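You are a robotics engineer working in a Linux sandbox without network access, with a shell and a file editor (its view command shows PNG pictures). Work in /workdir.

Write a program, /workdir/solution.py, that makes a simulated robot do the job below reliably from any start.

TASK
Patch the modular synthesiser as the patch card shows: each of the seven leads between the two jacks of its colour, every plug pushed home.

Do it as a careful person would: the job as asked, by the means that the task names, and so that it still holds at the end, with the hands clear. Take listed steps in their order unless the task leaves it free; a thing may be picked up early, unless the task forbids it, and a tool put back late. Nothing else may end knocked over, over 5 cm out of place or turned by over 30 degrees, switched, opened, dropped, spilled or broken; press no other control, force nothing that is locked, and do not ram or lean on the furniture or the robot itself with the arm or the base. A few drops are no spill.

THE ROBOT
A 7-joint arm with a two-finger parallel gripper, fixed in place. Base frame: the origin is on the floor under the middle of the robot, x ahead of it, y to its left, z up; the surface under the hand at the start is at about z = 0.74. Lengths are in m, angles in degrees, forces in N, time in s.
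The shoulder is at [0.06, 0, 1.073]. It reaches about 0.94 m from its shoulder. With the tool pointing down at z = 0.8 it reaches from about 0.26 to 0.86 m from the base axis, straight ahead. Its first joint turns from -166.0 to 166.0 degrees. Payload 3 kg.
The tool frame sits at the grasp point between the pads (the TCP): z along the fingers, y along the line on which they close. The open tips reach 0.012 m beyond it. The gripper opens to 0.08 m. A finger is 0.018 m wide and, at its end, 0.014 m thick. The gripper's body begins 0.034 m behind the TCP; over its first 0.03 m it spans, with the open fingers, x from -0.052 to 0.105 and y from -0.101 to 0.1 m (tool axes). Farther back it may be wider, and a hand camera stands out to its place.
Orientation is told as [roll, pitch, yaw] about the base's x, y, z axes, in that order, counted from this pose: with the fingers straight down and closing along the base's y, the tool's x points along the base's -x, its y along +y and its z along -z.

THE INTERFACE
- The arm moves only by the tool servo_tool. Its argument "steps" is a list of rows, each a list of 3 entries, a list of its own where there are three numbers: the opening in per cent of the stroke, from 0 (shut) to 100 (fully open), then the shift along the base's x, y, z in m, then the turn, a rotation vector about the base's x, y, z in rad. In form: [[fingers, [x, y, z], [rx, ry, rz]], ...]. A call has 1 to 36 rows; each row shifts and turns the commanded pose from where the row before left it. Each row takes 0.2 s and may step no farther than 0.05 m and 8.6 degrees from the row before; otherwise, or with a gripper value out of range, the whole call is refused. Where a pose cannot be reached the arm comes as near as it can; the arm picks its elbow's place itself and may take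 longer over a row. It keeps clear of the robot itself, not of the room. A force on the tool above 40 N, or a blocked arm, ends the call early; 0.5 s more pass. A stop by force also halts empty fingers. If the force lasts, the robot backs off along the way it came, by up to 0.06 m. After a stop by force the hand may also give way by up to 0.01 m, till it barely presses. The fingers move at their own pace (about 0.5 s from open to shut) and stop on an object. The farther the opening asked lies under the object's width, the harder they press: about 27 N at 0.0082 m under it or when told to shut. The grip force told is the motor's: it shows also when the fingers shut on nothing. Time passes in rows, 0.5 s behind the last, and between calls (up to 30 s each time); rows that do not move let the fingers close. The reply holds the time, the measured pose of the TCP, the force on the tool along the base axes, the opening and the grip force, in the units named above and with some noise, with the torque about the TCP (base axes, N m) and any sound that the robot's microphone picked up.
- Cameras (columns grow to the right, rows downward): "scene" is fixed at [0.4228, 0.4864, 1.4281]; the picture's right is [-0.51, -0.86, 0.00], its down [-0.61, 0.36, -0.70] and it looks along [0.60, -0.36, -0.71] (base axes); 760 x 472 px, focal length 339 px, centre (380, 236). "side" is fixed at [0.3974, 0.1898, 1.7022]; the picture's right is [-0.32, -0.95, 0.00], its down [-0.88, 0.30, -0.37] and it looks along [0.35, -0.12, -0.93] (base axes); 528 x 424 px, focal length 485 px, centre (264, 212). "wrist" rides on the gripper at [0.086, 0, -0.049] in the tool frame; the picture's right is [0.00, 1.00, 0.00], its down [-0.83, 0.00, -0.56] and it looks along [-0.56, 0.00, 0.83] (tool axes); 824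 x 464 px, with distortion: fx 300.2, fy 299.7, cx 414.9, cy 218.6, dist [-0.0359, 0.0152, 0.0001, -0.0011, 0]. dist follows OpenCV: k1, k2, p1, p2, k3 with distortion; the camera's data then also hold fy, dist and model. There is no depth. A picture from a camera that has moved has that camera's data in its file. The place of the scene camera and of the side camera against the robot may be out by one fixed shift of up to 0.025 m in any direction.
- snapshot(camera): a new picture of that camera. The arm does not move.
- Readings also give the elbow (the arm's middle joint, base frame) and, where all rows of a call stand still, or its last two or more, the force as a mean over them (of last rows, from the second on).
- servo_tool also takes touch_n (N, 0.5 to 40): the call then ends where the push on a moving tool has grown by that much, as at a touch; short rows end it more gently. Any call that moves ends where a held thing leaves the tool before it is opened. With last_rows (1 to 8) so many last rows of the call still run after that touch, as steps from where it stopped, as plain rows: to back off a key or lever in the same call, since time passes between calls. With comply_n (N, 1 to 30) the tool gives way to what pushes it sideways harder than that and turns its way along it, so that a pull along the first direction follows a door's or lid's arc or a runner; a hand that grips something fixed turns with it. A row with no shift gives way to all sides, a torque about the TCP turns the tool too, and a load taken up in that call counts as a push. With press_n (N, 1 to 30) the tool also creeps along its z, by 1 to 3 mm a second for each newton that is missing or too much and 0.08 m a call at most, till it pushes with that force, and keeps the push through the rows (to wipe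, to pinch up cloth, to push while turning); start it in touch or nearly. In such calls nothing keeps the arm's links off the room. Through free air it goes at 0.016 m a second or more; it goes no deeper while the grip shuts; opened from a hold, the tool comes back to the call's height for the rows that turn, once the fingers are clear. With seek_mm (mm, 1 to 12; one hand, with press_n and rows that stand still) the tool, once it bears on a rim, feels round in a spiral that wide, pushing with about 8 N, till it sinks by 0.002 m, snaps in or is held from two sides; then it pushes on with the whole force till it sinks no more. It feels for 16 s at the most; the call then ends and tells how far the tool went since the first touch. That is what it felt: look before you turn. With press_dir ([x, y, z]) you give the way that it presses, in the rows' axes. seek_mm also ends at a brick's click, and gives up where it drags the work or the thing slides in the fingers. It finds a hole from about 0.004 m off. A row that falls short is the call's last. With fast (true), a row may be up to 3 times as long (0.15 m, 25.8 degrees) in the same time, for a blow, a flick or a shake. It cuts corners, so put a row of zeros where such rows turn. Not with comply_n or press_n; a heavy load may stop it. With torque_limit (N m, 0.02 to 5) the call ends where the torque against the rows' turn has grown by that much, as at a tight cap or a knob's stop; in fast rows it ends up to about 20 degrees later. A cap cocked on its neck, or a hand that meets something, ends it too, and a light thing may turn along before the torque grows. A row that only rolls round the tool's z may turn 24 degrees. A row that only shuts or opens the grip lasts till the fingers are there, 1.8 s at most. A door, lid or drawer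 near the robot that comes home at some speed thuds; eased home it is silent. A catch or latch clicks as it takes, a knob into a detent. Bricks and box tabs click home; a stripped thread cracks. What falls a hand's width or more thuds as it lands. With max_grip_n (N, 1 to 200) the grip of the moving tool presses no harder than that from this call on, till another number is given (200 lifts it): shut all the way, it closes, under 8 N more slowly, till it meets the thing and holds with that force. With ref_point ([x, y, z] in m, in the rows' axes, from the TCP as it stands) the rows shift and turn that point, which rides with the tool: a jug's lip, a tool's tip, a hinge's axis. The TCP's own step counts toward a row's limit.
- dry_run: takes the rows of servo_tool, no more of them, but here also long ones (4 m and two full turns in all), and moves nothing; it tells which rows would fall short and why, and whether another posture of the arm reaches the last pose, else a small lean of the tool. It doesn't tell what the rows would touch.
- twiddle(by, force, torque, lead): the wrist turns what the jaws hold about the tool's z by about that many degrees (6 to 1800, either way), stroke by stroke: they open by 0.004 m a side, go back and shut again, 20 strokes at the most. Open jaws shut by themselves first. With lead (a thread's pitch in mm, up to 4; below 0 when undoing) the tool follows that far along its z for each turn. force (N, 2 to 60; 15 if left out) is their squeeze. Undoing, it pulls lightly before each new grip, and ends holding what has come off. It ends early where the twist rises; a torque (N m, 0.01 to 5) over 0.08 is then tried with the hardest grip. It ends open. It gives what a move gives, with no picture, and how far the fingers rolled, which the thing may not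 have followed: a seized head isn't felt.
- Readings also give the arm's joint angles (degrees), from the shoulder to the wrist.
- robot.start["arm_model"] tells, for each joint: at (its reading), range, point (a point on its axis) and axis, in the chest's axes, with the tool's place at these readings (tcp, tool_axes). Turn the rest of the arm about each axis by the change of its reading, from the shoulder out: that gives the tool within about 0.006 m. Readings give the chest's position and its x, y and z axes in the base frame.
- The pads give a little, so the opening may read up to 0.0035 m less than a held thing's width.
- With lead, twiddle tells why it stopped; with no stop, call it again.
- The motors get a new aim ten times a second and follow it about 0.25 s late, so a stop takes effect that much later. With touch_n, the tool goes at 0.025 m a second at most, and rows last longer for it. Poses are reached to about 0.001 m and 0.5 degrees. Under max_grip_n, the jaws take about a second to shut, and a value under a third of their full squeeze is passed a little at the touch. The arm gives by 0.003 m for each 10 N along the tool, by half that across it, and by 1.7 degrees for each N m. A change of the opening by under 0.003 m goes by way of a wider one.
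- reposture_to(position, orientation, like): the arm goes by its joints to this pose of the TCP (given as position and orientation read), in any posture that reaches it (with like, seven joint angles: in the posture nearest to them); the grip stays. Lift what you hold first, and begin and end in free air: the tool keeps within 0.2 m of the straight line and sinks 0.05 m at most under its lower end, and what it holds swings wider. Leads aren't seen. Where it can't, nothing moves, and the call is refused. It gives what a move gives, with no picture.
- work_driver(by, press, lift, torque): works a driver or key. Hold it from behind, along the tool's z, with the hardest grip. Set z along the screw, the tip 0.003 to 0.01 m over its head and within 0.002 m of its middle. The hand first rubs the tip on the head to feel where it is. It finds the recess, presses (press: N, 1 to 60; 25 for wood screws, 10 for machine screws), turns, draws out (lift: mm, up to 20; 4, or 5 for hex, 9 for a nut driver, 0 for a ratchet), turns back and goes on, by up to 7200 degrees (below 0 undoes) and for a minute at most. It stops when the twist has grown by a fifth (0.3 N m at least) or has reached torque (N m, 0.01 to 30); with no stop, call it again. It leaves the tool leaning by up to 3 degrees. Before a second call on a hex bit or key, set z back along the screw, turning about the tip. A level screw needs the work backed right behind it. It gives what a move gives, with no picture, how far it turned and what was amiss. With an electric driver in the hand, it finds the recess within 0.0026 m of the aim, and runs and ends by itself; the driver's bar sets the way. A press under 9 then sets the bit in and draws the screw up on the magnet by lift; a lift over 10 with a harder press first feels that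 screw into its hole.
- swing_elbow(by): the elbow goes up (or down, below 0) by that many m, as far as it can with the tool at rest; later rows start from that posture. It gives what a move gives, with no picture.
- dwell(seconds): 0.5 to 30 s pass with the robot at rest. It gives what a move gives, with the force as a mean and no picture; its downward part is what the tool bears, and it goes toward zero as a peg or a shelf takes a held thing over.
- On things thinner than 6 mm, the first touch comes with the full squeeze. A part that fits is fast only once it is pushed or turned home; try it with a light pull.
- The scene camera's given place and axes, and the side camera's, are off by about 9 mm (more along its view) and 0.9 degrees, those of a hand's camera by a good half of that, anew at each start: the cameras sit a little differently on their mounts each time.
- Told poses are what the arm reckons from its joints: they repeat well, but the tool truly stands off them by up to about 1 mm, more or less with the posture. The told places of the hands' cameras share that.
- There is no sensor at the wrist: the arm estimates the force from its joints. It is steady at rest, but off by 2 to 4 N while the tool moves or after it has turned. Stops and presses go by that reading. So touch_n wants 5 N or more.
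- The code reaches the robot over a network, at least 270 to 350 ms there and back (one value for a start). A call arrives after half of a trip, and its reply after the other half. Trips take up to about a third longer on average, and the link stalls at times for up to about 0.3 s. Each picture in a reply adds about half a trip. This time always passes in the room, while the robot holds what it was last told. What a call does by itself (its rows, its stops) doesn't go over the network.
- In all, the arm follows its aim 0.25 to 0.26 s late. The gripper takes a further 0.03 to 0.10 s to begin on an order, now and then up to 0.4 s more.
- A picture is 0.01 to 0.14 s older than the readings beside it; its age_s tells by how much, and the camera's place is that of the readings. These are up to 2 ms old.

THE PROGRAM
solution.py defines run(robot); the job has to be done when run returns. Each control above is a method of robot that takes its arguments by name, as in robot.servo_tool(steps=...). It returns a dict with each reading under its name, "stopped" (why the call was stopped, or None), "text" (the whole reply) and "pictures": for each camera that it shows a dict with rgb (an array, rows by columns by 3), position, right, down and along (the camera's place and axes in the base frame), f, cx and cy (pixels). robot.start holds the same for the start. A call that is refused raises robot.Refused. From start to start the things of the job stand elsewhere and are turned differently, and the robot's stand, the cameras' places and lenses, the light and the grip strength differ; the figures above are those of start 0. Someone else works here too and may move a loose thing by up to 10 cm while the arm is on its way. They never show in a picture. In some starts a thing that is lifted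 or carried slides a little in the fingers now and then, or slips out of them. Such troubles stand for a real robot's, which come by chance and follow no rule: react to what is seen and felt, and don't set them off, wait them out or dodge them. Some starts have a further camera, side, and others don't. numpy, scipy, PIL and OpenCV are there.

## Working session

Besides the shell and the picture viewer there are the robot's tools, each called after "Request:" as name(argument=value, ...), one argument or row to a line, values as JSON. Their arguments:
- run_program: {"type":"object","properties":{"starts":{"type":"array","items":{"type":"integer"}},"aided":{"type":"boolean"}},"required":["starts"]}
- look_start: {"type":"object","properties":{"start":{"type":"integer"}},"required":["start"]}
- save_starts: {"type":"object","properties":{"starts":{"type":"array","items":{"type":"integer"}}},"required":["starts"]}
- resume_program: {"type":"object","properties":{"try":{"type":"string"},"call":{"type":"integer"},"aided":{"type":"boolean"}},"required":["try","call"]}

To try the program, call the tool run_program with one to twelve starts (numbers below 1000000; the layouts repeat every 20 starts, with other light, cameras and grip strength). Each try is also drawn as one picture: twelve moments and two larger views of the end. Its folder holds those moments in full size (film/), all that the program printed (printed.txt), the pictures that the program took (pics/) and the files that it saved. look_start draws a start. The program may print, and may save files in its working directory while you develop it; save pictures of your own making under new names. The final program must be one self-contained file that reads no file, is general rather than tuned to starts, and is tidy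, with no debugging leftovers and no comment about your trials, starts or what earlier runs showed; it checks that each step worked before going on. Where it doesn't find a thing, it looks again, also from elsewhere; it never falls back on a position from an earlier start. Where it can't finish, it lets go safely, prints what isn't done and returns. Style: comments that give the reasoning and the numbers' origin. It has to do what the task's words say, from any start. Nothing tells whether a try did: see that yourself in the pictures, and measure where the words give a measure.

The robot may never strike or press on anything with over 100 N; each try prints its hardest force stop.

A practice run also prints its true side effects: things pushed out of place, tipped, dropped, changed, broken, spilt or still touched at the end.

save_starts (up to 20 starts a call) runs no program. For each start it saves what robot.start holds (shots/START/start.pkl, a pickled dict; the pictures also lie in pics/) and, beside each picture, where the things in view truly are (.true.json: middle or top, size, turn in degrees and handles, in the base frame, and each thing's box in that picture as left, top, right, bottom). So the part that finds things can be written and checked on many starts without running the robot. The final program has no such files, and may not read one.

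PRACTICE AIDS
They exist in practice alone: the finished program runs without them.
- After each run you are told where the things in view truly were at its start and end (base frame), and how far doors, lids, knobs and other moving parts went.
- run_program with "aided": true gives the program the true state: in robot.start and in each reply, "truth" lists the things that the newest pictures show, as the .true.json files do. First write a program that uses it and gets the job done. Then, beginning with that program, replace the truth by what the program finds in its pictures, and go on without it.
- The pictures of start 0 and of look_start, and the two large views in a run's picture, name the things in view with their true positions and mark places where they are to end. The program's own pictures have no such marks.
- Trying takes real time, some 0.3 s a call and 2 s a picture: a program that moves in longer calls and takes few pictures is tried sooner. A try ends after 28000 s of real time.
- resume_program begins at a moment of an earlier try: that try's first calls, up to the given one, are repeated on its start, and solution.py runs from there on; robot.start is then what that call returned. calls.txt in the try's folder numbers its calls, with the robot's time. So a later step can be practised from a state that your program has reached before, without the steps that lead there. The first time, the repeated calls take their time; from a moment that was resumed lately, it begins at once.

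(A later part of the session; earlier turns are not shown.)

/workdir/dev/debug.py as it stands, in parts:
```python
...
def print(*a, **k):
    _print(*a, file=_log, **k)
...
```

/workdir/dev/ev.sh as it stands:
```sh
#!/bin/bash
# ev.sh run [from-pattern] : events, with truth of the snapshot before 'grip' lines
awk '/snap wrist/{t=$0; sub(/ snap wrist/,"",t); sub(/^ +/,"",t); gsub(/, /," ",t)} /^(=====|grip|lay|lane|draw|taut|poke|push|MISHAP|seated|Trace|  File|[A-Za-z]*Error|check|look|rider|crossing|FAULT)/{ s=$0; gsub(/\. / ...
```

```bash
cd /workdir; dev/ev.sh 026_start30 "===== orange" | cut -c1-150 | sed -n '121,300p'; cat dev/mp.py; grep -n "snap wrist" runs/026_start30/log.txt | awk '{print $2}' | tr '\n' ' ' | cut -c400-1200
```

```text
MISHAP orange the hand cannot lean far enough over the jack | #831 
lay [ 60 -234 -47] 75 0.4
MISHAP in recover the arm fell short
lay [ 60 -234 -47] 75 0.4
MISHAP in recover the arm fell short
lay [ 60 -234 -47] 75 0.4
MISHAP in recover the arm fell short
MISHAP the arm fell short
MISHAP in recover the arm fell short
===== orange 12
grip orange ready [-237 13 -45] [15 30 0] 2.7 | #858 
grip orange cable [-202 -94 -46] [-13 -15 0] 8.2 | #861 
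grip orange cable [-215 11 -45] [97 30 0] 8.7 | #864 
crossing set()
lay [ 270 -168 -46] 105 0.7
check 0.5 -1.0 - - 0.0 -1.5 0.0 -1.0 1.0 -0.5 1.0 -0.5 0.5 -0.5
===== orange 12
grip orange ready [ 326 -213 -45] [-24 45 0] 0.1 | #892 
crossing set()
lane [-252 -223 -46] -35
poke 0 0 6.6 6 0 | #907 
push 0 snap 0.9 11 -0.0
===== orange 13
grip orange ready [-182 -176 -46] [68 45 0] 2.1 | #917 
grip orange ready [-180 -177 -46] [28 30 0] 2.6 | #920 
MISHAP orange stopped in row 4: the force on the tool passed its limit at 40 N (the readings are from after the stop); the commanded pose is now the m
===== orange 13
grip orange barrel [-182 -176 -46] [49 0 0] 3.8 | #930 
crossing set()
draw [-126 -263 -46] [ 0 15 0]
===== orange 13
grip orange ready [-133 -213 -46] [54 45 0] 0.9 | #948 
crossing set()
poke 0 0 0.3 3 0 | #961 
poke 0 -2.2 4.3 7 1 | #966 
push 0 - 6.5 11 -0.2
push 2 - 5.9 11 0.7
push -2 - 5.8 11 0.5
push 4 - 5.7 9 1.0
push -4 - 5.4 12 -0.3
poke 0 2.2 -0.2 -1 1 | #978 
poke 1.9 -1.1 0.5 1 2 | #983 
poke -1.9 -1.1 0.1 2 1 | #988 
poke 1.9 1.1 0.1 4 1 | #993 
poke -1.9 1.1 -0.1 4 1 | #998 
poke 0 -4.4 4.6 6 2 | #1003 
push 0 - 6.8 11 -0.0
push 2 - 5.9 13 0.9
push -2 - 5.6 11 0.6
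push 4 - 5.3 13 1.3
push -4 - 5.1 12 -0.5
poke 0 4.4 0.8 4 0 | #1015 
poke 0 -6.6 0.9 -1 0 | #1020 
poke 0 6.6 -0.4 1 0 | #1025 
MISHAP orange the plug did not go into its jack | #1030 
draw [-126 -263 -46] [ 0 45 0]
check 0.5 -1.0 - -1.0 0.0 -1.0 0.0 -1.0 1.0 -0.5 1.0 -0.5 0.5 -0.5
===== orange 13
grip orange ready [-104 -218 -46] [64 45 0] 0.6 | #1048 
MISHAP orange the fingers did not get the lead alone | #1051 
===== orange 13
grip orange ready [-151 -86 -46] [179 45 0] 1.5 | #1060 
grip orange ready [ 7 -181 -46] [97 45 0] 0.7 | #1063 
grip orange cable [ -42 -184 -46] [90 0 0] 7.8 | #1066 
grip orange cable [ -51 -116 -46] [-14 -15 0] 10.2 | #1069 
grip orange ready [-119 -114 -46] [211 45 0] 2.7 | #1072 
MISHAP orange no steady grip | #1076 
===== orange 13
lane [ -47 -248 -46] 21
poke 0 0 6.2 7 0 | #1094 
push 0 - 5.0 14 -0.2
push 2 - 3.0 15 -0.1
push -2 snap 1.5 16 -0.2
===== orange 13
MISHAP draped | #1106 
grip orange ready [ 19 -217 -46] [-41 45 0] 1.1 | #1111 
grip orange ready [ 18 -218 -46] [-41 30 0] 1.2 | #1114 
crossing set()
poke 0 0 -0.7 4 5 | #1127 
poke 0 -2.2 -0.5 1 6 | #1132 
poke 0 2.2 -0.4 1 5 | #1137 
poke 1.9 -1.1 -0.9 -2 6 | #1142 
poke -1.9 -1.1 -0.1 2 5 | #1147 
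poke 1.9 1.1 -0.5 2 5 | #1152 
poke -1.9 1.1 -0.3 4 6 | #1157 
poke 0 -4.4 -0.8 -2 5 | #1162 
poke 0 4.4 -0.9 5 6 | #1167 
poke 0 -6.6 -0.6 0 6 | #1172 
poke 0 6.6 -0.3 -2 6 | #1177 
MISHAP orange the plug did not go into its jack | #1182 
draw [-126 -263 -46] [ 0 38 0]
MISHAP pop
check 0.5 -1.0 - - 0.0 -1.0 0.0 -0.5 1.0 -0.5 1.0 -0.5 0.5 -0.5
check 1.0 -1.0 - - 0.0 -1.0 0.0 -0.5 1.0 -0.5 1.0 -0.5 0.5 -0.5
===== orange 12
grip orange ready [-130 -250 -46] [37 45 0] 0.2 | #1211 
MISHAP orange the fingers came down on something | #1214 
===== orange 12
grip orange ready [-112 -249 -46] [69 45 0] 1.0 | #1221 
crossing set()
lane [-153 -261 -46] -7
poke 0 0 6.5 4 0 | #1236 
push 0 - 3.7 13 0.3
push 2 snap -0.0 14 0.4
===== orange 13
grip orange ready [-221 -7 -45] [137 45 0] 2.0 | #1247 
grip orange cable [-203 -74 -46] [-72 -15 0] 8.4 | #1250 
look orange
grip orange cable [-208 -67 -46] [91 15 0] 9.2 | #1266 
grip orange ready [-289 -166 -46] [-61 45 0] 2.1 | #1269 
grip orange ready [-196 -68 -46] [90 30 0] 2.2 | #1272 
grip orange ready [-144 -110 -46] [116 45 0] 1.3 | #1275 
grip orange ready [-188 -128 -46] [116 45 0] 1.1 | #1278 
MISHAP orange no steady grip | #1281 
===== orange 13
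grip orange ready [-221 -15 -45] [138 45 0] 2.1 | #1286 
grip orange cable [-133 -190 -46] [-62 0 0] 7.4 | #1289 
grip orange cable [-276 -60 -46] [-66 15 0] 14.4 | #1292 
grip orange cable [-233 -53 -46] [58 30 0] 8.9 | #1295 
grip orange cable [-239 -96 -46] [0 0 0] 7.9 | #1298 
MISHAP orange no steady grip | #1301 
===== orange 13
grip orange ready [-196 -65 -46] [91 30 0] 2.7 | #1305 
grip orange ready [-141 -117 -46] [133 45 0] 1.5 | #1308 
grip orange ready [-189 -134 -46] [134 45 0] 1.3 | #1311 
grip orange cable [-237 -140 -46] [49 0 0] 7.9 | #1314 
look orange
grip orange cable [-177 -115 -46] [-54 -15 0] 8.5 | #1329 
===== orange 13
lane [ 0 -223 -46] 35
MISHAP orange the hand cannot lean far enough over the jack | #1343 
lay [ 60 -234 -47] 75 0.4
MISHAP in recover the arm fell short
lay [ 60 -234 -47] 75 0.4
MISHAP in recover the arm fell short
lay [ 60 -234 -47] 75 0.4
MISHAP in recover the arm fell short
MISHAP the arm fell short
MISHAP in recover the arm fell short
===== orange 12
grip orange cable [-166 -153 -46] [-32 0 0] 6.8 | #1369 
crossing set()
lay [ 270 -234 -46] 75 0.5
check 0.5 -1.0 - - 0.0 -1.5 0.0 -1.0 1.0 -1.0 1.0 -1.0 0.5 -0.5
===== orange 12
grip orange ready [ 232 -186 -45] [-75 45 0] 0.4 | #1397 
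crossing set()
lane [-205 -248 -46] -21
poke 0 0 6.5 6 3 | #1412 
push 0 snap 0.6 12 -0.2
===== orange 13
grip orange barrel [-177 -139 -46] [ 20 -15 0] 3.9 | #1423 
crossing set()
draw [-126 -263 -46] [ 0 15 0]
===== orange 13
grip orange ready [-147 -193 -46] [-6 30 0] 1.0 | #1441 
crossing set()
poke 0 0 3.0 11 15 | #1454 
push 0 - 4.2 16 -0.3
push 2 - 3.1 16 0.9
push -2 - 2.6 17 -0.2
push 4 - 2.2 16 0.7
push -4 - 2.0 15 -0.7
poke 0 -2.2 5.7 3 0 | #1468 
push 0 - 3.1 10 -0.1
push 2 snap 0.9 13 0.1
check 0.5 -1.0 0.0 -0.5 0.0 -1.0 0.5 -1.0 1.0 -0.5 1.0 -0.5 0.5 -0.5
seated 14 set()
exec(open('/workdir/dev/lib.py').read())
# mp.py cols scale crop(r0,r1,c0,c1|-) run:n,n ... ; upright mosaics
cols,scale=int(sys.argv[1]),float(sys.argv[2]); crop=[int(x) for x in sys.argv[3].split(',')] if sys.argv[3]!='-' else [0,464,0,824]
ims=[]
for a in sys.argv[4:]:
    run,ns=a.split(':')
    for n in ns.split(','):
        im=(shots(run)[-1] if n=='last' else shot(run,int(n)))['pic']['rgb'][crop[0]:crop[1],crop[2]:crop[3]][::-1,::-1]
        ims.append(label(cv2.resize(im,None,fx=scale,fy=scale,interpolation=cv2.INTER_AREA if scale<1 else cv2.INTER_CUBIC),run[-2:].strip('t')+':'+n))
save('a',tile(ims,cols))
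445 #448 #451 #454 #457 #460 #465 #468 #471 #474 #477 #480 #485 #488 #491 #494 #497 #500 #505 #512 #518 #523 #528 #533 #538 #543 #548 #553 #565 #568 #583 #586 #589 #597 #600 #603 #606 #621 #623 #626 #632 #639 #649 #652 #658 #662 #667 #678 #680 #683 #698 #701 #707 #713 #723 #725 #727 #729 #731 #733 #735 #743 #749 #760 #763 #769 #773 #787 #789 #791 #794 #797 #812 #814 #816 #818 #820 #822 #824 #831 #856 #858 #861 #864 #867 #883 #885 #887 #890 #892 #895 #901 #907 #917 #920 #923 #930 #933 #948 #951 #957 #961 #966 #976 #978 #983 #988 #993 #998 #1003 #1013 #1015 #1020 #1025 #1030 #1041 #1043 #1045 #1048 #1051 #1060 #1063 #1066 #1069 #1072 #1076 #1081 #1088 #1094 #1106 #1111 #1114 #1117 #1123 #1127 #1132 #1137 #1142 #1147 #1152 #1157 #1162 #1167 #1172 #1177 #1182 #1194 #1196 #1198 #1202 #1204 #1206
```

```bash
cd /workdir; python3 dev/mp.py 3 0.62 - 026_start30:364,367,373,379,389,392,410,445,448 && echo ok
```

```text
ok
```

View /workdir/pics/a.png

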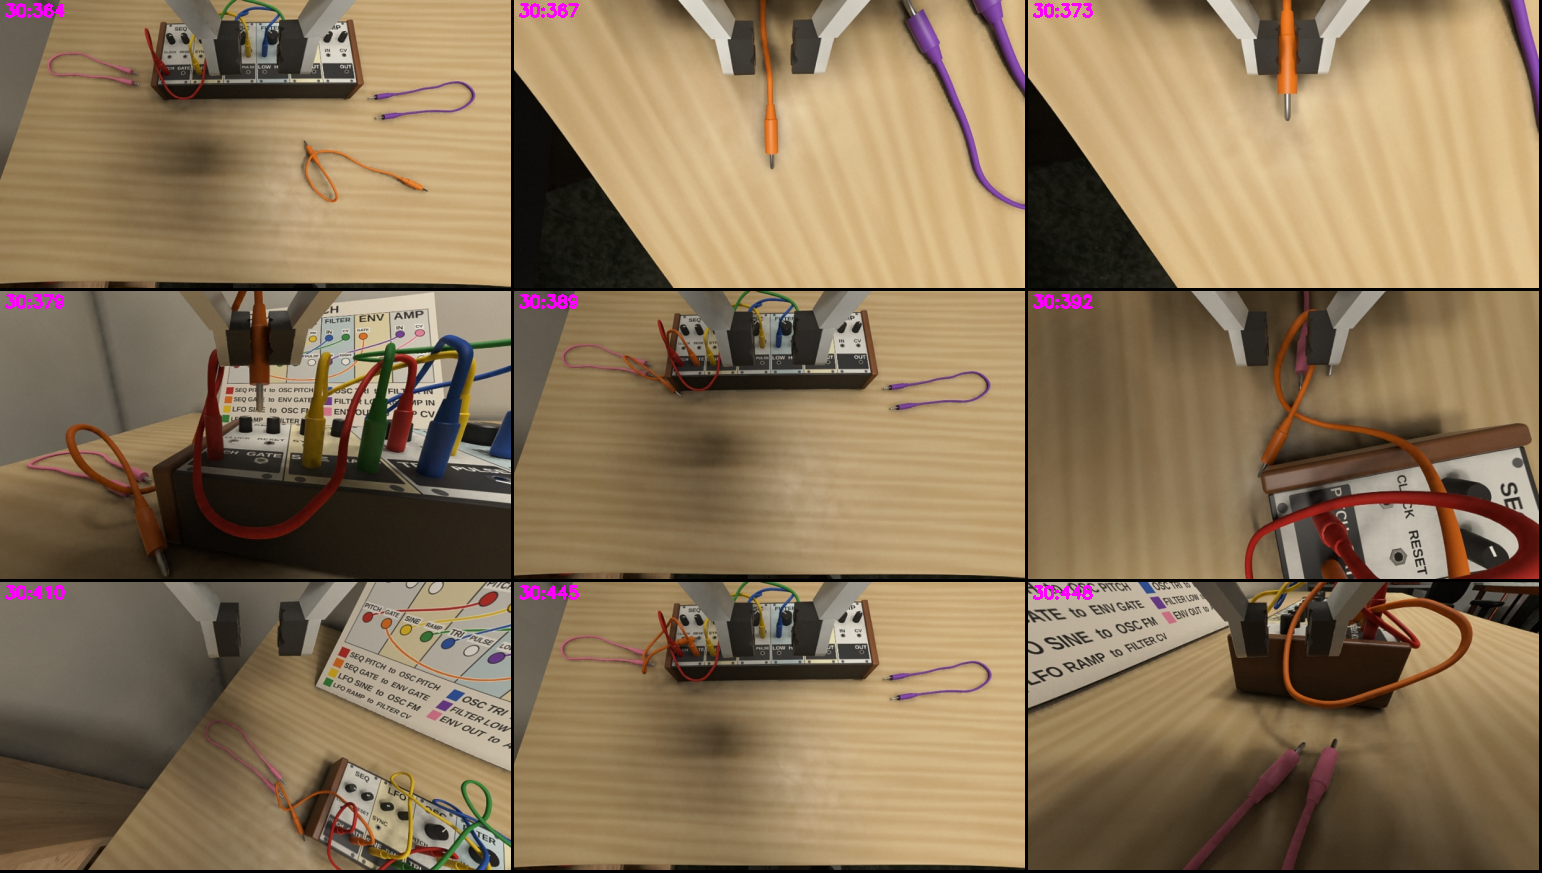

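```bash
cd /workdir; python3 dev/mp.py 3 0.62 - 026_start30:324,326,329,346,349,565,794,892,1211 && echo ok; sed -n '/===== orange 8/,$p' runs/026_start30/log.txt | head -48 | cut -c1-200
```

```text
ok
===== orange 8
   #322 servo[3] t=596.1 w=914 p=[0.3961, -0.2785, 0.9791] o=[0.5, -35.1, -23.1] f=[1.3, -0.4, 0.5] g=0.0185 q=[-13, -17, -18, 162, 61, 1, -70] e=[0.04, -0.02, 1.4]  
   #323 repos[0] t=598.9 w=915 p=[0.3693, -0.2112, 0.9954] o=[-0.1, 19.9, -44.9] f=[2.9, 0.5, 2.1] g=0.0185 q=[-33, -13, -3, 142, 3, 70, 8] e=[0.07, -0.01, 1.4] {'position': [0.3691242972248239, -0.21
   #324 snap wrist 
   #325 servo[8] t=603.2 w=919 p=[0.2811, -0.5427, 1.0367] o=[0.0, 10.2, -74.6] f=[1.1, 1.1, 0.6] g=0.0185 q=[-53, 15, -16, 103, 5, 73, 3] e=[0.14, -0.14, 1.36]  
   #326 snap wrist 
   #327 dry_run every row is in reach
grip orange cable [309.  37. -45.] [-86.   0.   0.] 6.6
   #328 servo[12] t=610.5 w=927 p=[0.3078, -0.5873, 0.8125] o=[0.1, -0.2, -131.5] f=[0.7, -1.0, 1.0] g=0.0185 q=[-49, 38, -19, 106, 19, 38, 52] e=[0.21, -0.21, 1.27]  
   #329 snap wrist 
   #330 dry_run every row is in reach
   #331 servo[3] t=615.4 w=933 p=[0.3051, -0.5915, 0.7667] o=[0.0, -0.1, -129.3] f=[0.1, -0.7, -0.6] g=0.0125 q=[-51, 44, -16, 104, 20, 35, 49] e=[0.21, -0.23, 1.24]  
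   #332 servo[7] t=617.6 w=935 p=[0.3052, -0.5907, 0.7519] o=[0.1, 0.2, -129.7] f=[1.1, -0.4, 1.5] g=0.0125 q=[-52, 46, -16, 103, 21, 34, 49] e=[0.22, -0.24, 1.24] {'touch_n': 14} 
   #333 servo[3] t=619.3 w=937 p=[0.3052, -0.5906, 0.7519] o=[0.1, 0.2, -129.7] f=[0.98, -0.18, 1.24] g=0.0023 q=[-52, 46, -16, 103, 21, 34, 49] e=[0.22, -0.24, 1.24]  
   #334 servo[3] t=620.7 w=939 p=[0.305, -0.5902, 0.772] o=[0.1, 0.2, -129.6] f=[-0.6, 1.1, 0.2] g=0.0023 q=[-51, 43, -17, 104, 20, 35, 49] e=[0.21, -0.23, 1.25]  
crossing set()
lay [ 270. -234.  -46.] 75 0.5
   #335 servo[11] t=624.6 w=944 p=[0.2848, -0.5506, 1.2397] o=[-0.3, 9.8, -129.8] f=[-0.9, 0.2, 1.9] g=0.0022 q=[-49, 12, -25, 78, 13, 96, 56] e=[0.12, -0.13, 1.37]  
   #336 servo[8] t=627.0 w=947 p=[0.3777, -0.2321, 1.2406] o=[0.3, 0.3, -149.8] f=[-0.1, 0.3, 1.7] g=0.0022 q=[-38, -30, 1, 123, 1, 86, 113] e=[-0.01, 0.05, 1.39]  
   #337 servo[22] t=632.2 w=955 p=[0.1416, -0.3686, 0.8023] o=[0.0, 14.8, -149.9] f=[-0.1, 0.5, 3.2] g=0.0022 q=[-51, 12, -25, 153, 45, 28, 32] e=[0.12, -0.13, 1.37]  
   #338 servo[2] t=633.5 w=957 p=[0.1423, -0.3692, 0.7792] o=[-0.1, 15.2, -149.9] f=[-1.1, 0.3, 3.8] g=0.0022 q=[-53, 17, -22, 151, 52, 27, 26] e=[0.14, -0.15, 1.35]  
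   #339 servo[4] t=635.1 w=958 p=[0.1419, -0.3691, 0.7632] o=[0.0, 14.7, -149.9] f=[-0.3, -0.1, -1.3] g=0.0022 q=[-54, 20, -20, 149, 56, 26, 22] e=[0.14, -0.17, 1.34] {'touch_n': 10} 
   #340 servo[3] t=641.4 w=966 p=[0.1417, -0.3692, 0.7631] o=[-0.1, 14.7, -149.9] f=[0.74, -0.18, -0.51] g=0.0183 q=[-54, 20, -20, 149, 56, 26, 22] e=[0.14, -0.17, 1.34]  
   #341 servo[2] t=642.6 w=968 p=[0.1306, -0.3749, 0.811] o=[-0.1, 14.7, -149.9] f=[-0.9, 1.0, -1.7] g=0.0182 q=[-51, 11, -28, 152, 42, 29, 33] e=[0.11, -0.13, 1.37]  
===== orange 8
   #342 servo[4] t=644.3 w=969 p=[0.1305, -0.3755, 0.9802] o=[0.0, 14.6, -149.9] f=[-0.2, -0.1, -0.8] g=0.0182 q=[-56, -20, -28, 152, 5, 52, 64] e=[0.01, 0.01, 1.39]  
   #343 servo[15] t=648.1 w=970 p=[0.369, -0.2099, 0.9955] o=[0.2, 20.2, -44.9] f=[0.8, -0.2, 1.0] g=0.0182 q=[-23, -13, -12, 142, 1, 71, 10] e=[0.06, -0.02, 1.4]  
   #344 snap wrist 
   #345 servo[6] t=651.5 w=974 p=[0.224, -0.3799, 1.0457] o=[-0.1, 20.1, -64.8] f=[2.2, 0.9, 0.9] g=0.0182 q=[-37, -10, -28, 130, -5, 79, 2] e=[0.05, -0.04, 1.4]  
   #346 snap wrist 
   #347 dry_run every row is in reach
grip orange barrel [  91. -139.  -45.] [ 58.   0. -10.] 4.7
   #348 servo[15] t=656.9 w=979 p=[0.3357, -0.2956, 0.8153] o=[-10.0, 0.1, 12.8] f=[2.0, 0.1, -1.2] g=0.0182 q=[-25, 11, -24, 159, -18, 2, -42] e=[0.17, -0.08, 1.37]  
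   #349 snap wrist 
   #350 dry_run every row is in reach
   #351 servo[3] t=659.9 w=982 p=[0.3397, -0.306, 0.7703] o=[-10.1, 0.1, 11.7] f=[2.2, -0.6, 0.3] g=0.0182 q=[-30, 22, -18, 155, -15, -4, -43] e=[0.21, -0.12, 1.34]  
   #352 servo[7] t=662.2 w=983 p=[0.3406, -0.306, 0.756] o=[-9.8, -0.2, 12.1] f=[0.2, 1.0, -0.5] g=0.0182 q=[-31, 25, -16, 154, -15, -6, -43] e=[0.22, -0.13, 1.33] {'touch_n': 14} 
   #353 servo[3] t=663.8 w=985 p=[0.3406, -0.306, 0.7561] o=[-9.8, -0.2, 12.1] f=[-0.91, 0.68, 0.55] g=0.0086 q=[-32, 25, -16, 154, -15, -6, -43] e=[0.22, -0.13, 1.33]  
   #354 servo[3] t=665.2 w=986 p=[0.3404, -0.3058, 0.7758] o=[-9.8, -0.1, 12.1] f=[-0.2, -0.2, 0.8] g=0.0086 q=[-31, 20, -17, 155, -16, -3, -43] e=[0.21, -0.12, 1.34]  
crossing set()
lay [ 270. -234.  -46.] 75 0.5
   #355 servo[11] t=669.0 w=990 p=[0.3402, -0.3057, 1.2401] o=[-0.2, 9.8, 11.8] f=[-0.7, 1.1, 0.1] g=0.0086 q=[-24, -23, -15, 116, -14, 93, -50] e=[0.01, 0.0, 1.4]  
   #356 servo[22] t=674.4 w=996 p=[0.3778, -0.2335, 1.2401] o=[0.1, 0.1, -149.3] f=[-2.5, -0.1, -0.5] g=0.0086 q=[-50, -30, 11, 123, 5, 87, 108] e=[0.02, 0.08, 1.39]  
   #357 servo[19] t=679.1 w=1002 p=[0.1426, -0.3692, 0.804] o=[-0.2, 15.1, -150.5] f=[-2.4, 1.4, 0.2] g=0.0086 q=[-58, 11, -19, 153, 43, 27, 34] e=[0.11, -0.13, 1.37]  
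   #358 servo[2] t=680.3 w=1003 p=[0.1419, -0.369, 0.7778] o=[-0.2, 15.1, -149.9] f=[-2.7, -0.1, -0.4] g=0.0086 q=[-59, 17, -16, 151, 50, 26, 27] e=[0.13, -0.15, 1.35]  
   #359 servo[4] t=681.9 w=1006 p=[0.1424, -0.3686, 0.7634] o=[0.2, 14.8, -149.8] f=[-0.1, 0.3, -1.3] g=0.0086 q=[-60, 20, -14, 150, 54, 24, 24] e=[0.13, -0.17, 1.34] {'touch_n': 10} 
   #360 servo[3] t=683.4 w=1008 p=[0.1423, -0.3686, 0.7635] o=[0.3, 14.8, -149.8] f=[-0.43, -0.26, -0.74] g=0.0175 q=[-60, 20, -14, 150, 54, 24, 24] e=[0.13, -0.17, 1.34]  
   #361 servo[2] t=684.6 w=1009 p=[0.1312, -0.3745, 0.8119] o=[0.3, 14.8, -149.7] f=[-0.1, 0.0, 1.8] g=0.0175 q=[-57, 10, -22, 153, 40, 28, 34] e=[0.1, -0.13, 1.37]  
```

View /workdir/pics/a.png

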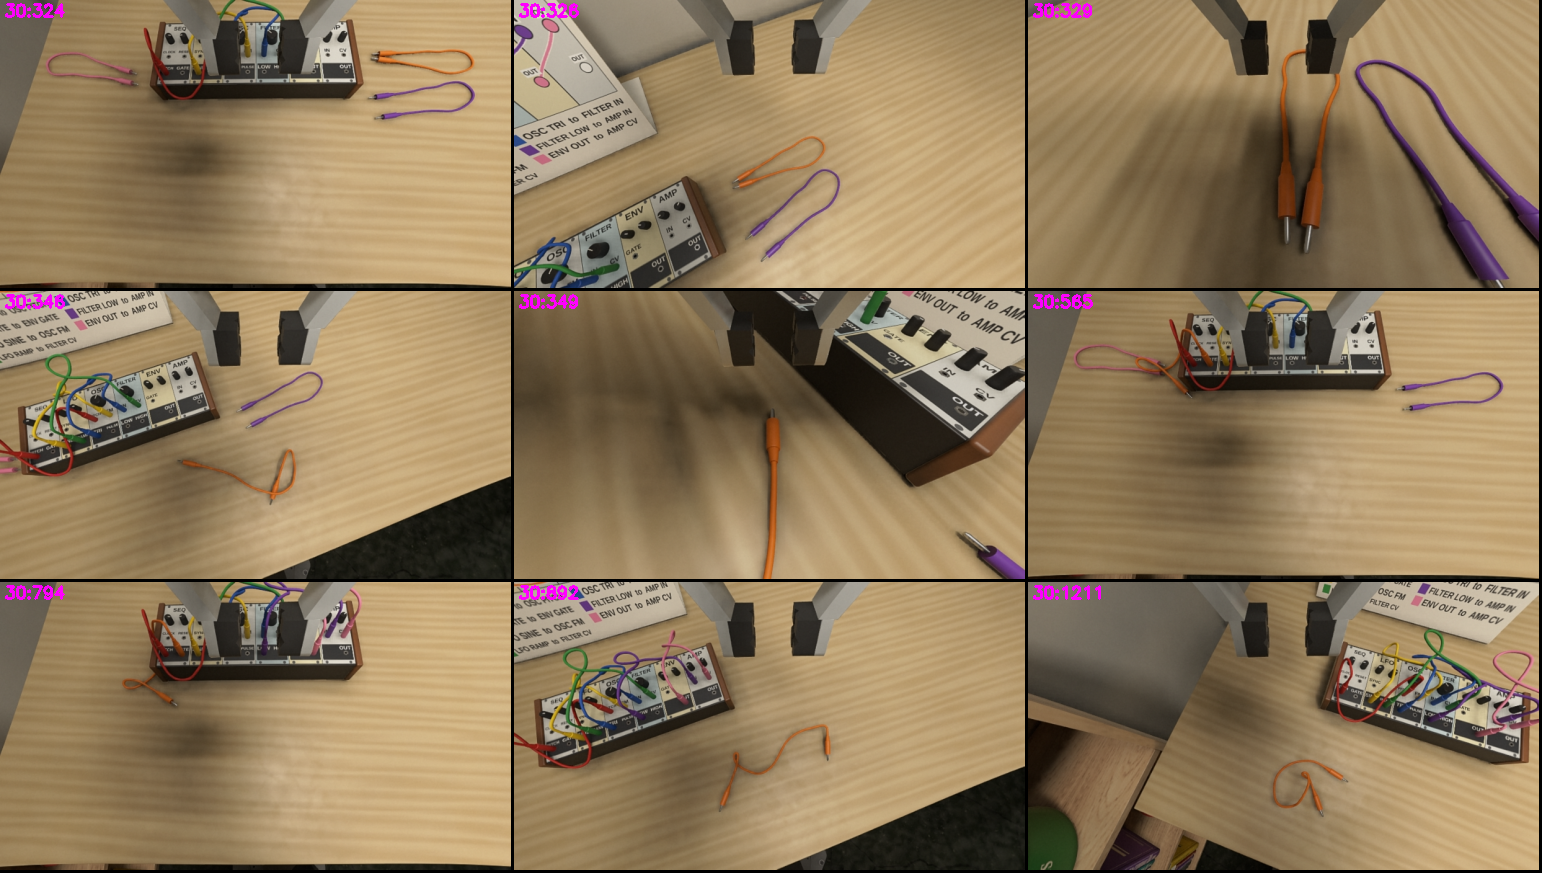

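```bash
cd /workdir; awk '/#825 /,/#856 /' runs/026_start30/log.txt | sed -e 's/ t=[0-9.]* w=[0-9]*//' -e 's/ f=\[[^]]*\]//' | cut -c1-230; echo; for d in runs/026_start* runs/020_start*; do echo $d $(awk '/^grip/{g=$2" "$3} /^crossing/{print g}' $d/log.txt | grep -v ready | tr '\n' ',') ; done
```

```text
   #825 servo[12] p=[0.5099, -0.1821, 0.9557] o=[0.0, -45.0, 10.2] g=0.0179 q=[19, -6, -40, 148, 98, 18, -124] e=[0.1, -0.04, 1.39]  
   #826 servo[7] p=[0.5344, -0.2061, 0.8423] o=[0.5, -44.9, -33.4] g=0.0179 q=[40, 35, -55, 133, 164, 16, -128] e=[0.27, 0.09, 1.3]  
   #827 dry_run every row is in reach
   #828 servo[4] p=[0.551, -0.2177, 0.8115] o=[-0.3, -44.8, -32.8] g=0.0178 q=[40, 45, -53, 129, 160, 20, -118] e=[0.3, 0.11, 1.26]  
   #829 servo[3] p=[0.5514, -0.2178, 0.8111] o=[-0.5, -44.8, -32.6] g=0.0088 q=[40, 45, -53, 129, 160, 19, -118] e=[0.3, 0.11, 1.26]  
   #830 servo[11] p=[0.552, -0.2175, 0.8412] o=[-0.2, -44.8, -32.8] g=0.0088 q=[46, 44, -59, 131, 152, 19, -109] e=[0.29, 0.13, 1.27]  ['heard: pop']
   #831 snap wrist 
held orange 21.0 6.8 -3.5 from 21.0 8.0 0.0
lane [ -99. -261.  -46.] 7
   #832 servo[10] p=[0.5516, -0.2174, 1.239] o=[0.0, 9.8, -33.0] g=0.0088 q=[49, 20, -88, 87, 19, 102, -5] e=[0.2, 0.03, 1.37]  
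   REFUSED reposture_to it found no way there; nothing moved
   #833 servo[7] p=[0.3093, -0.0749, 1.2402] o=[-0.3, 15.0, 10.1] g=0.0088 q=[109, 58, -147, 130, 15, 110, -60] e=[0.03, 0.23, 1.3]  
   REFUSED reposture_to it found no way there; nothing moved
   #834 servo[17] p=[0.4917, -0.1841, 0.9091] o=[-0.1, -35.9, 10.4] g=0.0088 q=[103, -1, -123, 148, 93, 17, -119] e=[0.14, -0.03, 1.39]  
   #835 repos[0] p=[0.4922, -0.1845, 0.9087] o=[-0.2, -35.7, 10.6] g=0.0088 q=[133, -1, -154, 148, 92, 17, -118] e=[0.14, -0.03, 1.39] {'position': [0.4917, -0.1841, 0.9091], 'orientation': [-0.09999999999998264, -35.9000000000000
fold [ 103.   -1. -123.  148.   93.   17. -119.] [ 133.   -1. -154.  148.   92.   17. -118.]
   #836 servo[7] p=[0.5525, -0.2207, 0.8617] o=[0.8, -46.3, -15.6] g=0.0088 q=[139, -19, -163, 130, 163, 14, -174] e=[0.21, -0.1, 1.35]  ['out of reach, approached as far as the arm can: row 5 (row 5: joint 3, 5 at its end (1 is a
   #837 dry_run would fall short: row 1 (row 1: joint 3, 5 at its end (1 is at the shoulder); short by 0.055 m and 18.0 degrees; another posture of the arm reaches the last pose)
MISHAP orange the hand cannot lean far enough over the jack
lay [  60. -234.  -47.] 75 0.4
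   #838 servo[9] p=[0.5516, -0.2202, 1.0118] o=[-0.2, -27.3, -15.1] g=0.0088 q=[115, -17, -134, 109, 163, -33, -175] e=[0.18, -0.11, 1.36]  ['out of reach, approached as far as the arm can: row 4 (row 4: joint 5, 6 at its end (1 i
MISHAP in recover the arm fell short
   #839 servo[1] p=[0.5515, -0.2205, 1.0117] o=[-0.3, -27.3, -15.1] g=0.0088 q=[115, -17, -134, 109, 163, -33, -175] e=[0.18, -0.11, 1.36]  
   REFUSED reposture_to it found no way there; nothing moved
   #840 swing[0] p=[0.5515, -0.2205, 1.0117] o=[-0.2, -27.3, -15.2] g=0.0088 q=[115, -17, -134, 109, 163, -33, -175] e=[0.18, -0.11, 1.36] {'by': 0.3} ['out of reach, approached as far as the arm can: row 1']
lay [  60. -234.  -47.] 75 0.4
   #841 servo[11] p=[0.5505, -0.2198, 0.9501] o=[-0.2, -21.3, -15.3] g=0.0088 q=[130, -23, -148, 107, 163, -33, -175] e=[0.21, -0.12, 1.34]  ['out of reach, approached as far as the arm can: row 5 (row 5: joint 5, 6 at its end (1 
MISHAP in recover the arm fell short
   #842 servo[1] p=[0.5496, -0.2192, 0.958] o=[-0.1, -22.0, -15.3] g=0.0088 q=[128, -22, -147, 107, 163, -33, -176] e=[0.21, -0.12, 1.34]  ['out of reach, approached as far as the arm can: row 1 (row 1: joint 5, 6 at its end (1 is
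   REFUSED reposture_to it found no way there; nothing moved
   #843 swing[0] p=[0.5497, -0.2192, 0.958] o=[-0.1, -22.0, -15.3] g=0.0088 q=[128, -22, -147, 107, 163, -33, -176] e=[0.21, -0.12, 1.34] {'by': 0.3} ['out of reach, approached as far as the arm can: row 1']
lay [  60. -234.  -47.] 75 0.4
   #844 servo[10] p=[0.5485, -0.2199, 0.9263] o=[-0.1, -19.1, -15.4] g=0.0088 q=[134, -26, -153, 106, 164, -32, -176] e=[0.23, -0.12, 1.33]  ['out of reach, approached as far as the arm can: row 3 (row 3: joint 5, 6 at its end (1 
MISHAP in recover the arm fell short
   #845 servo[2] p=[0.5478, -0.2187, 0.9338] o=[-0.3, -19.6, -15.3] g=0.0088 q=[133, -24, -152, 107, 164, -33, -176] e=[0.22, -0.12, 1.33]  ['out of reach, approached as far as the arm can: row 1 (row 1: joint 5, 6 at its end (1 i
   REFUSED reposture_to it found no way there; nothing moved
   #846 swing[0] p=[0.5478, -0.2187, 0.9339] o=[-0.3, -19.6, -15.3] g=0.0088 q=[133, -24, -152, 107, 164, -33, -176] e=[0.22, -0.12, 1.33] {'by': 0.3} ['out of reach, approached as far as the arm can: row 1']
   #847 servo[3] p=[0.5478, -0.2187, 0.9339] o=[-0.3, -19.6, -15.3] g=0.0178 q=[133, -24, -152, 107, 164, -33, -176] e=[0.22, -0.12, 1.33]  ['heard: thud']

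   #848 servo[2] p=[0.547, -0.2178, 0.943] o=[-0.6, -20.0, -15.2] g=0.0178 q=[132, -23, -152, 107, 164, -33, -176] e=[0.22, -0.12, 1.33]  ['out of reach, approached as far as the arm can: row 1 (row 1: joint 5, 6 at its end (1 is 
MISHAP the arm fell short
   #849 servo[3] p=[0.5471, -0.2179, 0.9431] o=[-0.2, -20.3, -15.3] g=0.0138 q=[132, -23, -151, 107, 164, -33, -176] e=[0.22, -0.12, 1.34]  
   #850 servo[7] p=[0.543, -0.2168, 0.9516] o=[-0.5, -20.7, -15.2] g=0.0138 q=[131, -22, -150, 108, 164, -33, -176] e=[0.21, -0.11, 1.34]  ['out of reach, approached as far as the arm can: row 2 (row 2: joint 5, 6 at its end (1 is
MISHAP in recover the arm fell short
   #851 servo[1] p=[0.5421, -0.2164, 0.9597] o=[-0.8, -21.2, -15.1] g=0.0138 q=[130, -21, -149, 108, 165, -33, -176] e=[0.21, -0.11, 1.34]  ['out of reach, approached as far as the arm can: row 1 (row 1: joint 5, 6 at its end (1 i
   #852 repos[0] p=[0.5418, -0.216, 0.9799] o=[0.0, -0.2, -24.1] g=0.0138 q=[-18, 3, -6, 129, 0, 48, 0] e=[0.15, -0.04, 1.38] {'position': [0.5421, -0.2164, 0.98], 'orientation': [0.0, 0.0, -24.17385874615234], 'like': [-24.173858
   #853 servo[3] p=[0.5419, -0.2159, 0.9799] o=[0.0, -0.2, -24.1] g=0.0178 q=[-18, 3, -6, 129, 0, 48, 0] e=[0.15, -0.04, 1.38]  
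   #854 servo[1] p=[0.5419, -0.2159, 0.9799] o=[0.0, -0.2, -24.1] g=0.0178 q=[-18, 3, -6, 129, 0, 48, 0] e=[0.15, -0.04, 1.38]  
   #855 servo[4] p=[0.3692, -0.2116, 0.9951] o=[0.1, 19.8, -45.1] g=0.0178 q=[-30, -13, -6, 142, 2, 70, 9] e=[0.07, -0.01, 1.4]  
===== orange 12
   #856 snap wrist 

runs/026_start23 red barrel,red barrel,blue barrel,green barrel,
runs/026_start26 red barrel,red barrel,yellow barrel,blue barrel,blue barrel,green cable,orange barrel,orange barrel,pink barrel,
runs/026_start27 red cable,red barrel,red barrel,red barrel,blue cable,blue barrel,green barrel,orange cable,pink cable,
runs/026_start30 red barrel,red barrel,blue barrel,green barrel,orange cable,orange barrel,orange cable,orange cable,pink barrel,orange cable,orange cable,orange barrel,orange cable,orange barrel,
runs/026_start31 red barrel,blue cable,blue barrel,orange barrel,orange barrel,orange barrel,orange barrel,pink barrel,
runs/026_start32 yellow barrel,blue barrel,orange barrel,orange barrel,pink barrel,
runs/026_start33 yellow barrel,blue barrel,orange barrel,orange barrel,orange barrel,purple barrel,purple barrel,pink cable,
runs/026_start34 red barrel,red barrel,yellow barrel,blue barrel,green barrel,orange barrel,
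runs/026_start35 red barrel,red barrel,yellow barrel,blue barrel,orange barrel,purple barrel,
runs/026_start36 red barrel,red barrel,yellow barrel,orange cable,purple barrel,purple barrel,
runs/026_start37 red barrel,yellow barrel,yellow barrel,blue barrel,orange barrel,pink barrel,
runs/026_start38 red cable,yellow barrel,blue barrel,orange barrel,purple barrel,
runs/020_start0
runs/020_start1
runs/020_start19
runs/020_start2
runs/020_start3
runs/020_start4
runs/020_start5
runs/020_start6
runs/020_start8
runs/020_start9
```

```bash
cd /workdir; f() { sed -e 's/ t=[0-9.]* w=[0-9]*//' | cut -c1-260; }; awk '/#917 /,/#926 /' runs/026_start30/log.txt | f; echo; grep -n "limit at 40" runs/026_start31/log.txt | cut -c1-60; n=$(grep -n "limit at 40" runs/026_start31/log.txt | head -1 | cut -d: -f1); sed -n "$((n-12)),$((n+5))p" runs/026_start31/log.txt | f; echo;  dev/ev.sh 026_start23 "===== green" | cut -c1-150 | head -24
```

```text
   #917 snap wrist 
   #918 dry_run every row is in reach
grip orange ready [-182. -176.  -46.] [68. 45.  0.] 2.1
   #919 servo[14] p=[0.5527, -0.0712, 0.7973] o=[0.0, 45.2, 23.4] f=[4.4, 1.0, 2.6] g=0.0179 q=[-14, 41, 14, 102, -26, 82, -10] e=[0.33, -0.05, 1.26]  
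   #920 snap wrist 
   #921 dry_run every row is in reach
grip orange ready [-180. -177.  -46.] [28. 30.  0.] 2.6
   #922 servo[12] p=[0.5384, -0.0969, 0.8067] o=[-0.1, 30.0, -16.8] f=[2.6, 0.9, 2.8] g=0.0179 q=[-21, 31, 9, 115, -2, 64, 6] e=[0.28, -0.07, 1.3]  
   #923 snap wrist 
   #924 dry_run every row is in reach
   #925 servo[12] p=[0.551, -0.0711, 0.7984] o=[0.0, 44.9, 23.6] f=[4.7, 1.1, 2.1] g=0.0179 q=[-13, 41, 13, 103, -25, 82, -10] e=[0.32, -0.04, 1.26]  
   #926 servo[4] p=[0.5098, -0.0898, 0.7696] o=[-0.1, 44.7, 23.6] f=[3.7, 0.8, 3.2] g=0.0250 q=[-15, 39, 11, 112, -27, 74, -9] e=[0.32, -0.05, 1.27]  ['stopped in row 4: the force on the tool passed its limit at 40 N (the readings are from after the stop); the

635:   #499 servo[3] t=949.5 w=1303 p=[0.4145, -0.1838, 0.75
   #489 servo[2] p=[0.411, -0.1943, 0.8056] o=[-0.5, 0.0, -109.5] f=[0.3, -0.1, -0.2] g=0.0176 q=[-10, 12, -16, 154, 13, 15, 71] e=[0.2, -0.05, 1.37]  
===== pink 12
   #490 servo[4] p=[0.4112, -0.1938, 0.9795] o=[-0.4, 0.0, -109.5] f=[0.3, 0.2, -1.7] g=0.0176 q=[-8, -19, -21, 152, -9, 46, 88] e=[0.03, -0.03, 1.4]  
   #491 servo[15] p=[0.4745, -0.0188, 0.9948] o=[-0.3, 20.1, -4.6] f=[2.4, 0.7, -1.6] g=0.0176 q=[20, -6, -22, 134, -2, 71, 3] e=[0.11, -0.01, 1.39]  
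   #492 snap wrist [178, -232, -44] t85 [-153, -114, -45] t90
   #493 dry_run every row is in reach
grip pink ready [ 178. -232.  -45.] [75. 45.  0.] 0.4
   #494 servo[15] p=[0.43, -0.1442, 0.7978] o=[0.2, 45.0, 69.9] f=[2.6, -1.0, -1.9] g=0.0176 q=[18, 21, -25, 145, -55, 44, -26] e=[0.24, 0.02, 1.34]  
   #495 snap wrist [178, -232, -44] t85 [-153, -114, -45] t90
   #496 dry_run every row is in reach
   #497 servo[4] p=[0.4159, -0.1845, 0.7689] o=[0.2, 45.1, 71.4] f=[3.6, 0.2, -1.6] g=0.0176 q=[15, 27, -28, 144, -63, 37, -23] e=[0.27, 0.02, 1.32]  
   #498 servo[7] p=[0.4158, -0.1846, 0.7552] o=[-0.3, 44.7, 70.6] f=[-0.5, -1.3, 2.0] g=0.0176 q=[14, 29, -28, 143, -63, 35, -21] e=[0.28, 0.02, 1.31] {'touch_n': 14} 
   #499 servo[3] p=[0.4145, -0.1838, 0.7553] o=[-0.2, 44.7, 70.6] f=[-2.19, 0.2, 4.5] g=0.0090 q=[14, 29, -28, 144, -63, 35, -21] e=[0.28, 0.02, 1.31]  ['stopped in row 1: the force on the tool passed its limit at 40 N (the readings are from after the stop); t
   #500 servo[3] p=[0.4144, -0.1844, 0.7747] o=[-0.1, 44.7, 70.6] f=[-0.8, -0.7, -0.4] g=0.0090 q=[15, 25, -28, 145, -63, 37, -24] e=[0.26, 0.01, 1.33]  
   #501 snap wrist [177, -233, -24] t85 [-152, -115, -45] t90
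held pink 18.8 10.2 6.0 from 21.3 10.2 6.0
crossing set()
lane [  71. -261.  -45.] -7

===== green 6
grip green ready [257 44 -45] [-108 45 0] 0.5 | #381 [257 45 -45] t90 [270 84 -45] t90
crossing {'orange'}
lane [ -97 -261 -45] -7
poke 0 0 4.8 3 4 | #396 [-70 -43 54] t5 [-180 -260 -45] t83
push 0 - 4.6 12 0.3
push 2 - 4.2 12 0.6
push -2 - 2.1 9 -0.8
push 4 snap 0.4 12 1.2
===== green 7
rider orange
grip orange ready [ -93 -230 -45] [15 45 0] 0.7 | #411 [-69 -42 13] t1 [-183 -263 -45] t83
crossing {'pink'}
lay [ 60 -267 -46] 75 0.4
===== green 7
grip green barrel [ 118 -144 -45] [ 78 0 -10] 4.7 | #433 [-68 -43 13] t1 [119 -143 -45] t90
crossing {'purple'}
draw [ -70 -243 -45] [0 0 0]
===== green 7
grip green ready [ -71 -245 -45] [ 5 45 0] 0.3 | #451 [-68 -43 13] t1 [-70 -247 -42] t75
crossing set()
poke 0 0 0.5 3 0 | #465 [-69 -43 13] t1 [42 -8 66] t0
poke 0 -2.2 6.4 1 0 | #470 [-69 -43 13] t1 [42 -8 36] t3
push 0 snap -0.1 10 -0.1
```

```bash
cd /workdir; cat dev/lib.py | head -70; cat > dev/t30.py <<'E'
exec(open('/workdir/dev/lib.py').read())
import re,collections
tab=collections.defaultdict(collections.Counter)
for d in sorted(glob.glob('/workdir/runs/026_start*')):
    run=d.split('/')[-1]
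    L=open(d+'/log.txt').read().split('\n')
    seq=[];col=None;pend=None
    for l in L:
        if l.startswith('====='): col=l.split()[1]
        if l.startswith('poke'): seq=[]; ang=int(l.split()[-1])
        if l.startswith('push'):
            seq.append(l.split()[1])
            if 'snap' in l: pend=(col,len(seq),ang,l)
        if pend and 'snap wrist' in l and pend[0]==col:
            ps=[tuple(map(int,m)) for m in re.findall(r'\[(-?\d+), (-?\d+), (-?\d+)\] t(\d+)',l)]
            ps=[p for p in ps if abs(p[1]+43)<4 and p[3]<10 and p[2]<20]
            if ps:
                tab[pend[1]][ps[0][2]]+=1
                if ps[0][2]>12: print(run,pend,ps)
            pend=None
for k in sorted(tab): print(k,sorted(tab[k].items()))
E
python3 dev/t30.py
```

```text
import glob,pickle,json,sys,time
for _f in sorted(glob.glob('/workdir/dev/src/*.py')): exec(compile(open(_f).read(),_f,'exec'))
def start(k): return pickle.load(open(f'/workdir/shots/{k}/start.pkl','rb'))
def save(name,im,scale=1):
    im=np.clip(im,0,255).astype('u1')
    if im.ndim==3: im=im[...,::-1]
    if scale!=1: im=cv2.resize(im,None,fx=scale,fy=scale,interpolation=cv2.INTER_AREA if scale<1 else cv2.INTER_CUBIC)
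    cv2.imwrite('/workdir/pics/'+name+'.png',im)
def tile(ims,cols):
    ims=[np.dstack([i]*3) if i.ndim==2 else i for i in ims]
    H=max(i.shape[0] for i in ims)+3;W=max(i.shape[1] for i in ims)+3
    ims=[cv2.copyMakeBorder(i.astype('f4'),0,H-i.shape[0],0,W-i.shape[1],0) for i in ims]
    while len(ims)%cols: ims.append(np.zeros_like(ims[0]))
    return np.vstack([np.hstack(ims[r:r+cols]) for r in range(0,len(ims),cols)])
def label(im,t):
    im=np.ascontiguousarray(np.clip(im,0,255).astype('u1')); cv2.putText(im,str(t),(4,16),0,.55,(255,0,255),2); return im
np.set_printoptions(precision=4,suppress=True,linewidth=200)
def shots(run):
    return [pickle.load(open(f,'rb')) for f in sorted(glob.glob(f'/workdir/runs/{run}/s[0-9]*_wrist.pkl'),key=lambda f:int(f.split('/s')[-1].split('_')[0]))]
def shot(run,n,cam='wrist'): return pickle.load(open(f'/workdir/runs/{run}/s{n:03d}_{cam}.pkl','rb'))
def toolof(r): return Frame(r['position'],Rotation.from_euler('xyz', r['orientation'], degrees=True).as_matrix()@FINGERS_DOWN)
def sheet(run,ns,cols=3,scale=0.75,crop=None,name='a'):
    ims=[]
    for n in ns:
        f=glob.glob(f'/workdir/runs/{run}/s{n:03d}_*.pkl')[0]; im=pickle.load(open(f,'rb'))['pic']['rgb']
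        if crop: im=im[crop[0]:crop[1],crop[2]:crop[3]]
        ims.append(label(cv2.resize(im,None,fx=scale,fy=scale,interpolation=cv2.INTER_AREA if scale<1 else cv2.INTER_CUBIC),n))
    save(name,tile(ims,cols))
def snaps(run): return sorted(int(f.split('/s')[-1].split('_')[0]) for f in glob.glob(f'/workdir/runs/{run}/s[0-9]*_wrist.pkl'))
def state(run): return pickle.load(open(f'/workdir/runs/{run}/state.pkl','rb'))
def table_at(run,upto,since=0,plugged=()):
    st=state(run); T=Table(Frame(*st['panel']),Frame(*st['card']),st['grey']); ns=snaps(run)
    L=open(f'/workdir/runs/{run}/log.txt').read()
    first=int(re.findall(r'#(\d+) snap',L[:L.index('\ntable ')])[-5])
    skip={int(n) for n in re.findall(r'#(\d+) snap[^\n]*\nheld',L)}
    T._real=T._sort; T._sort=lambda:None
    for n in ns:
        if max(first,since)<=n<=upto and n not in skip:
            s=shot(run,n); T.renew(View(s['pic']).mounted(st['mount']),toolof(s['r']),plugged)
    T._sort=T._real; T._sort()
    T.top=Frame(*st['top'][:2]); T.half_size=st['top'][2]; T.on_top=T.overhang(T.points)<-.02
    return T
import re
PAL=np.array([(255,0,0),(255,140,0),(240,230,0),(0,190,0),(0,60,255),(150,0,220),(255,130,200)],'f4')
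def paint(T): return (PAL[T.number]*(T.covered*T.on_top)[...,None]+(40*T.seen+30*T.on_top)[...,None]*(1-T.covered*T.on_top)[...,None])
def survey_end(run):
    L=open(f'/workdir/runs/{run}/log.txt').read(); return int(re.findall(r'#(\d+) snap',L[:L.index('\ntable ')])[-1])
def scene_crop(run,n,size=130,scale=2.3,cam='scene',down=0.12):
    s=shot(run,n,cam); v=View(s['pic']); c=v.project(np.array(s['r']['position'])-down*UP); im=cv2.copyMakeBorder(s['pic']['rgb'],400,400,400,400,0)
    x,y=np.clip(c,-200,900).astype(int)+400; im=im[y-size//2:y+size//2,x-size//2:x+size//2]
    return label(cv2.resize(im,None,fx=scale,fy=scale,interpolation=cv2.INTER_CUBIC),run[-2:].strip('t')+':%d'%n)
026_start23 ('green', 4, 4, 'push 4 snap 0.4 12 1.2') [(-69, -42, 13, 1)]
1 [(10, 8), (11, 36), (12, 7)]
2 [(10, 8), (11, 21)]
3 [(11, 2), (12, 1)]
4 [(12, 1), (13, 1)]
6 [(11, 1)]
```

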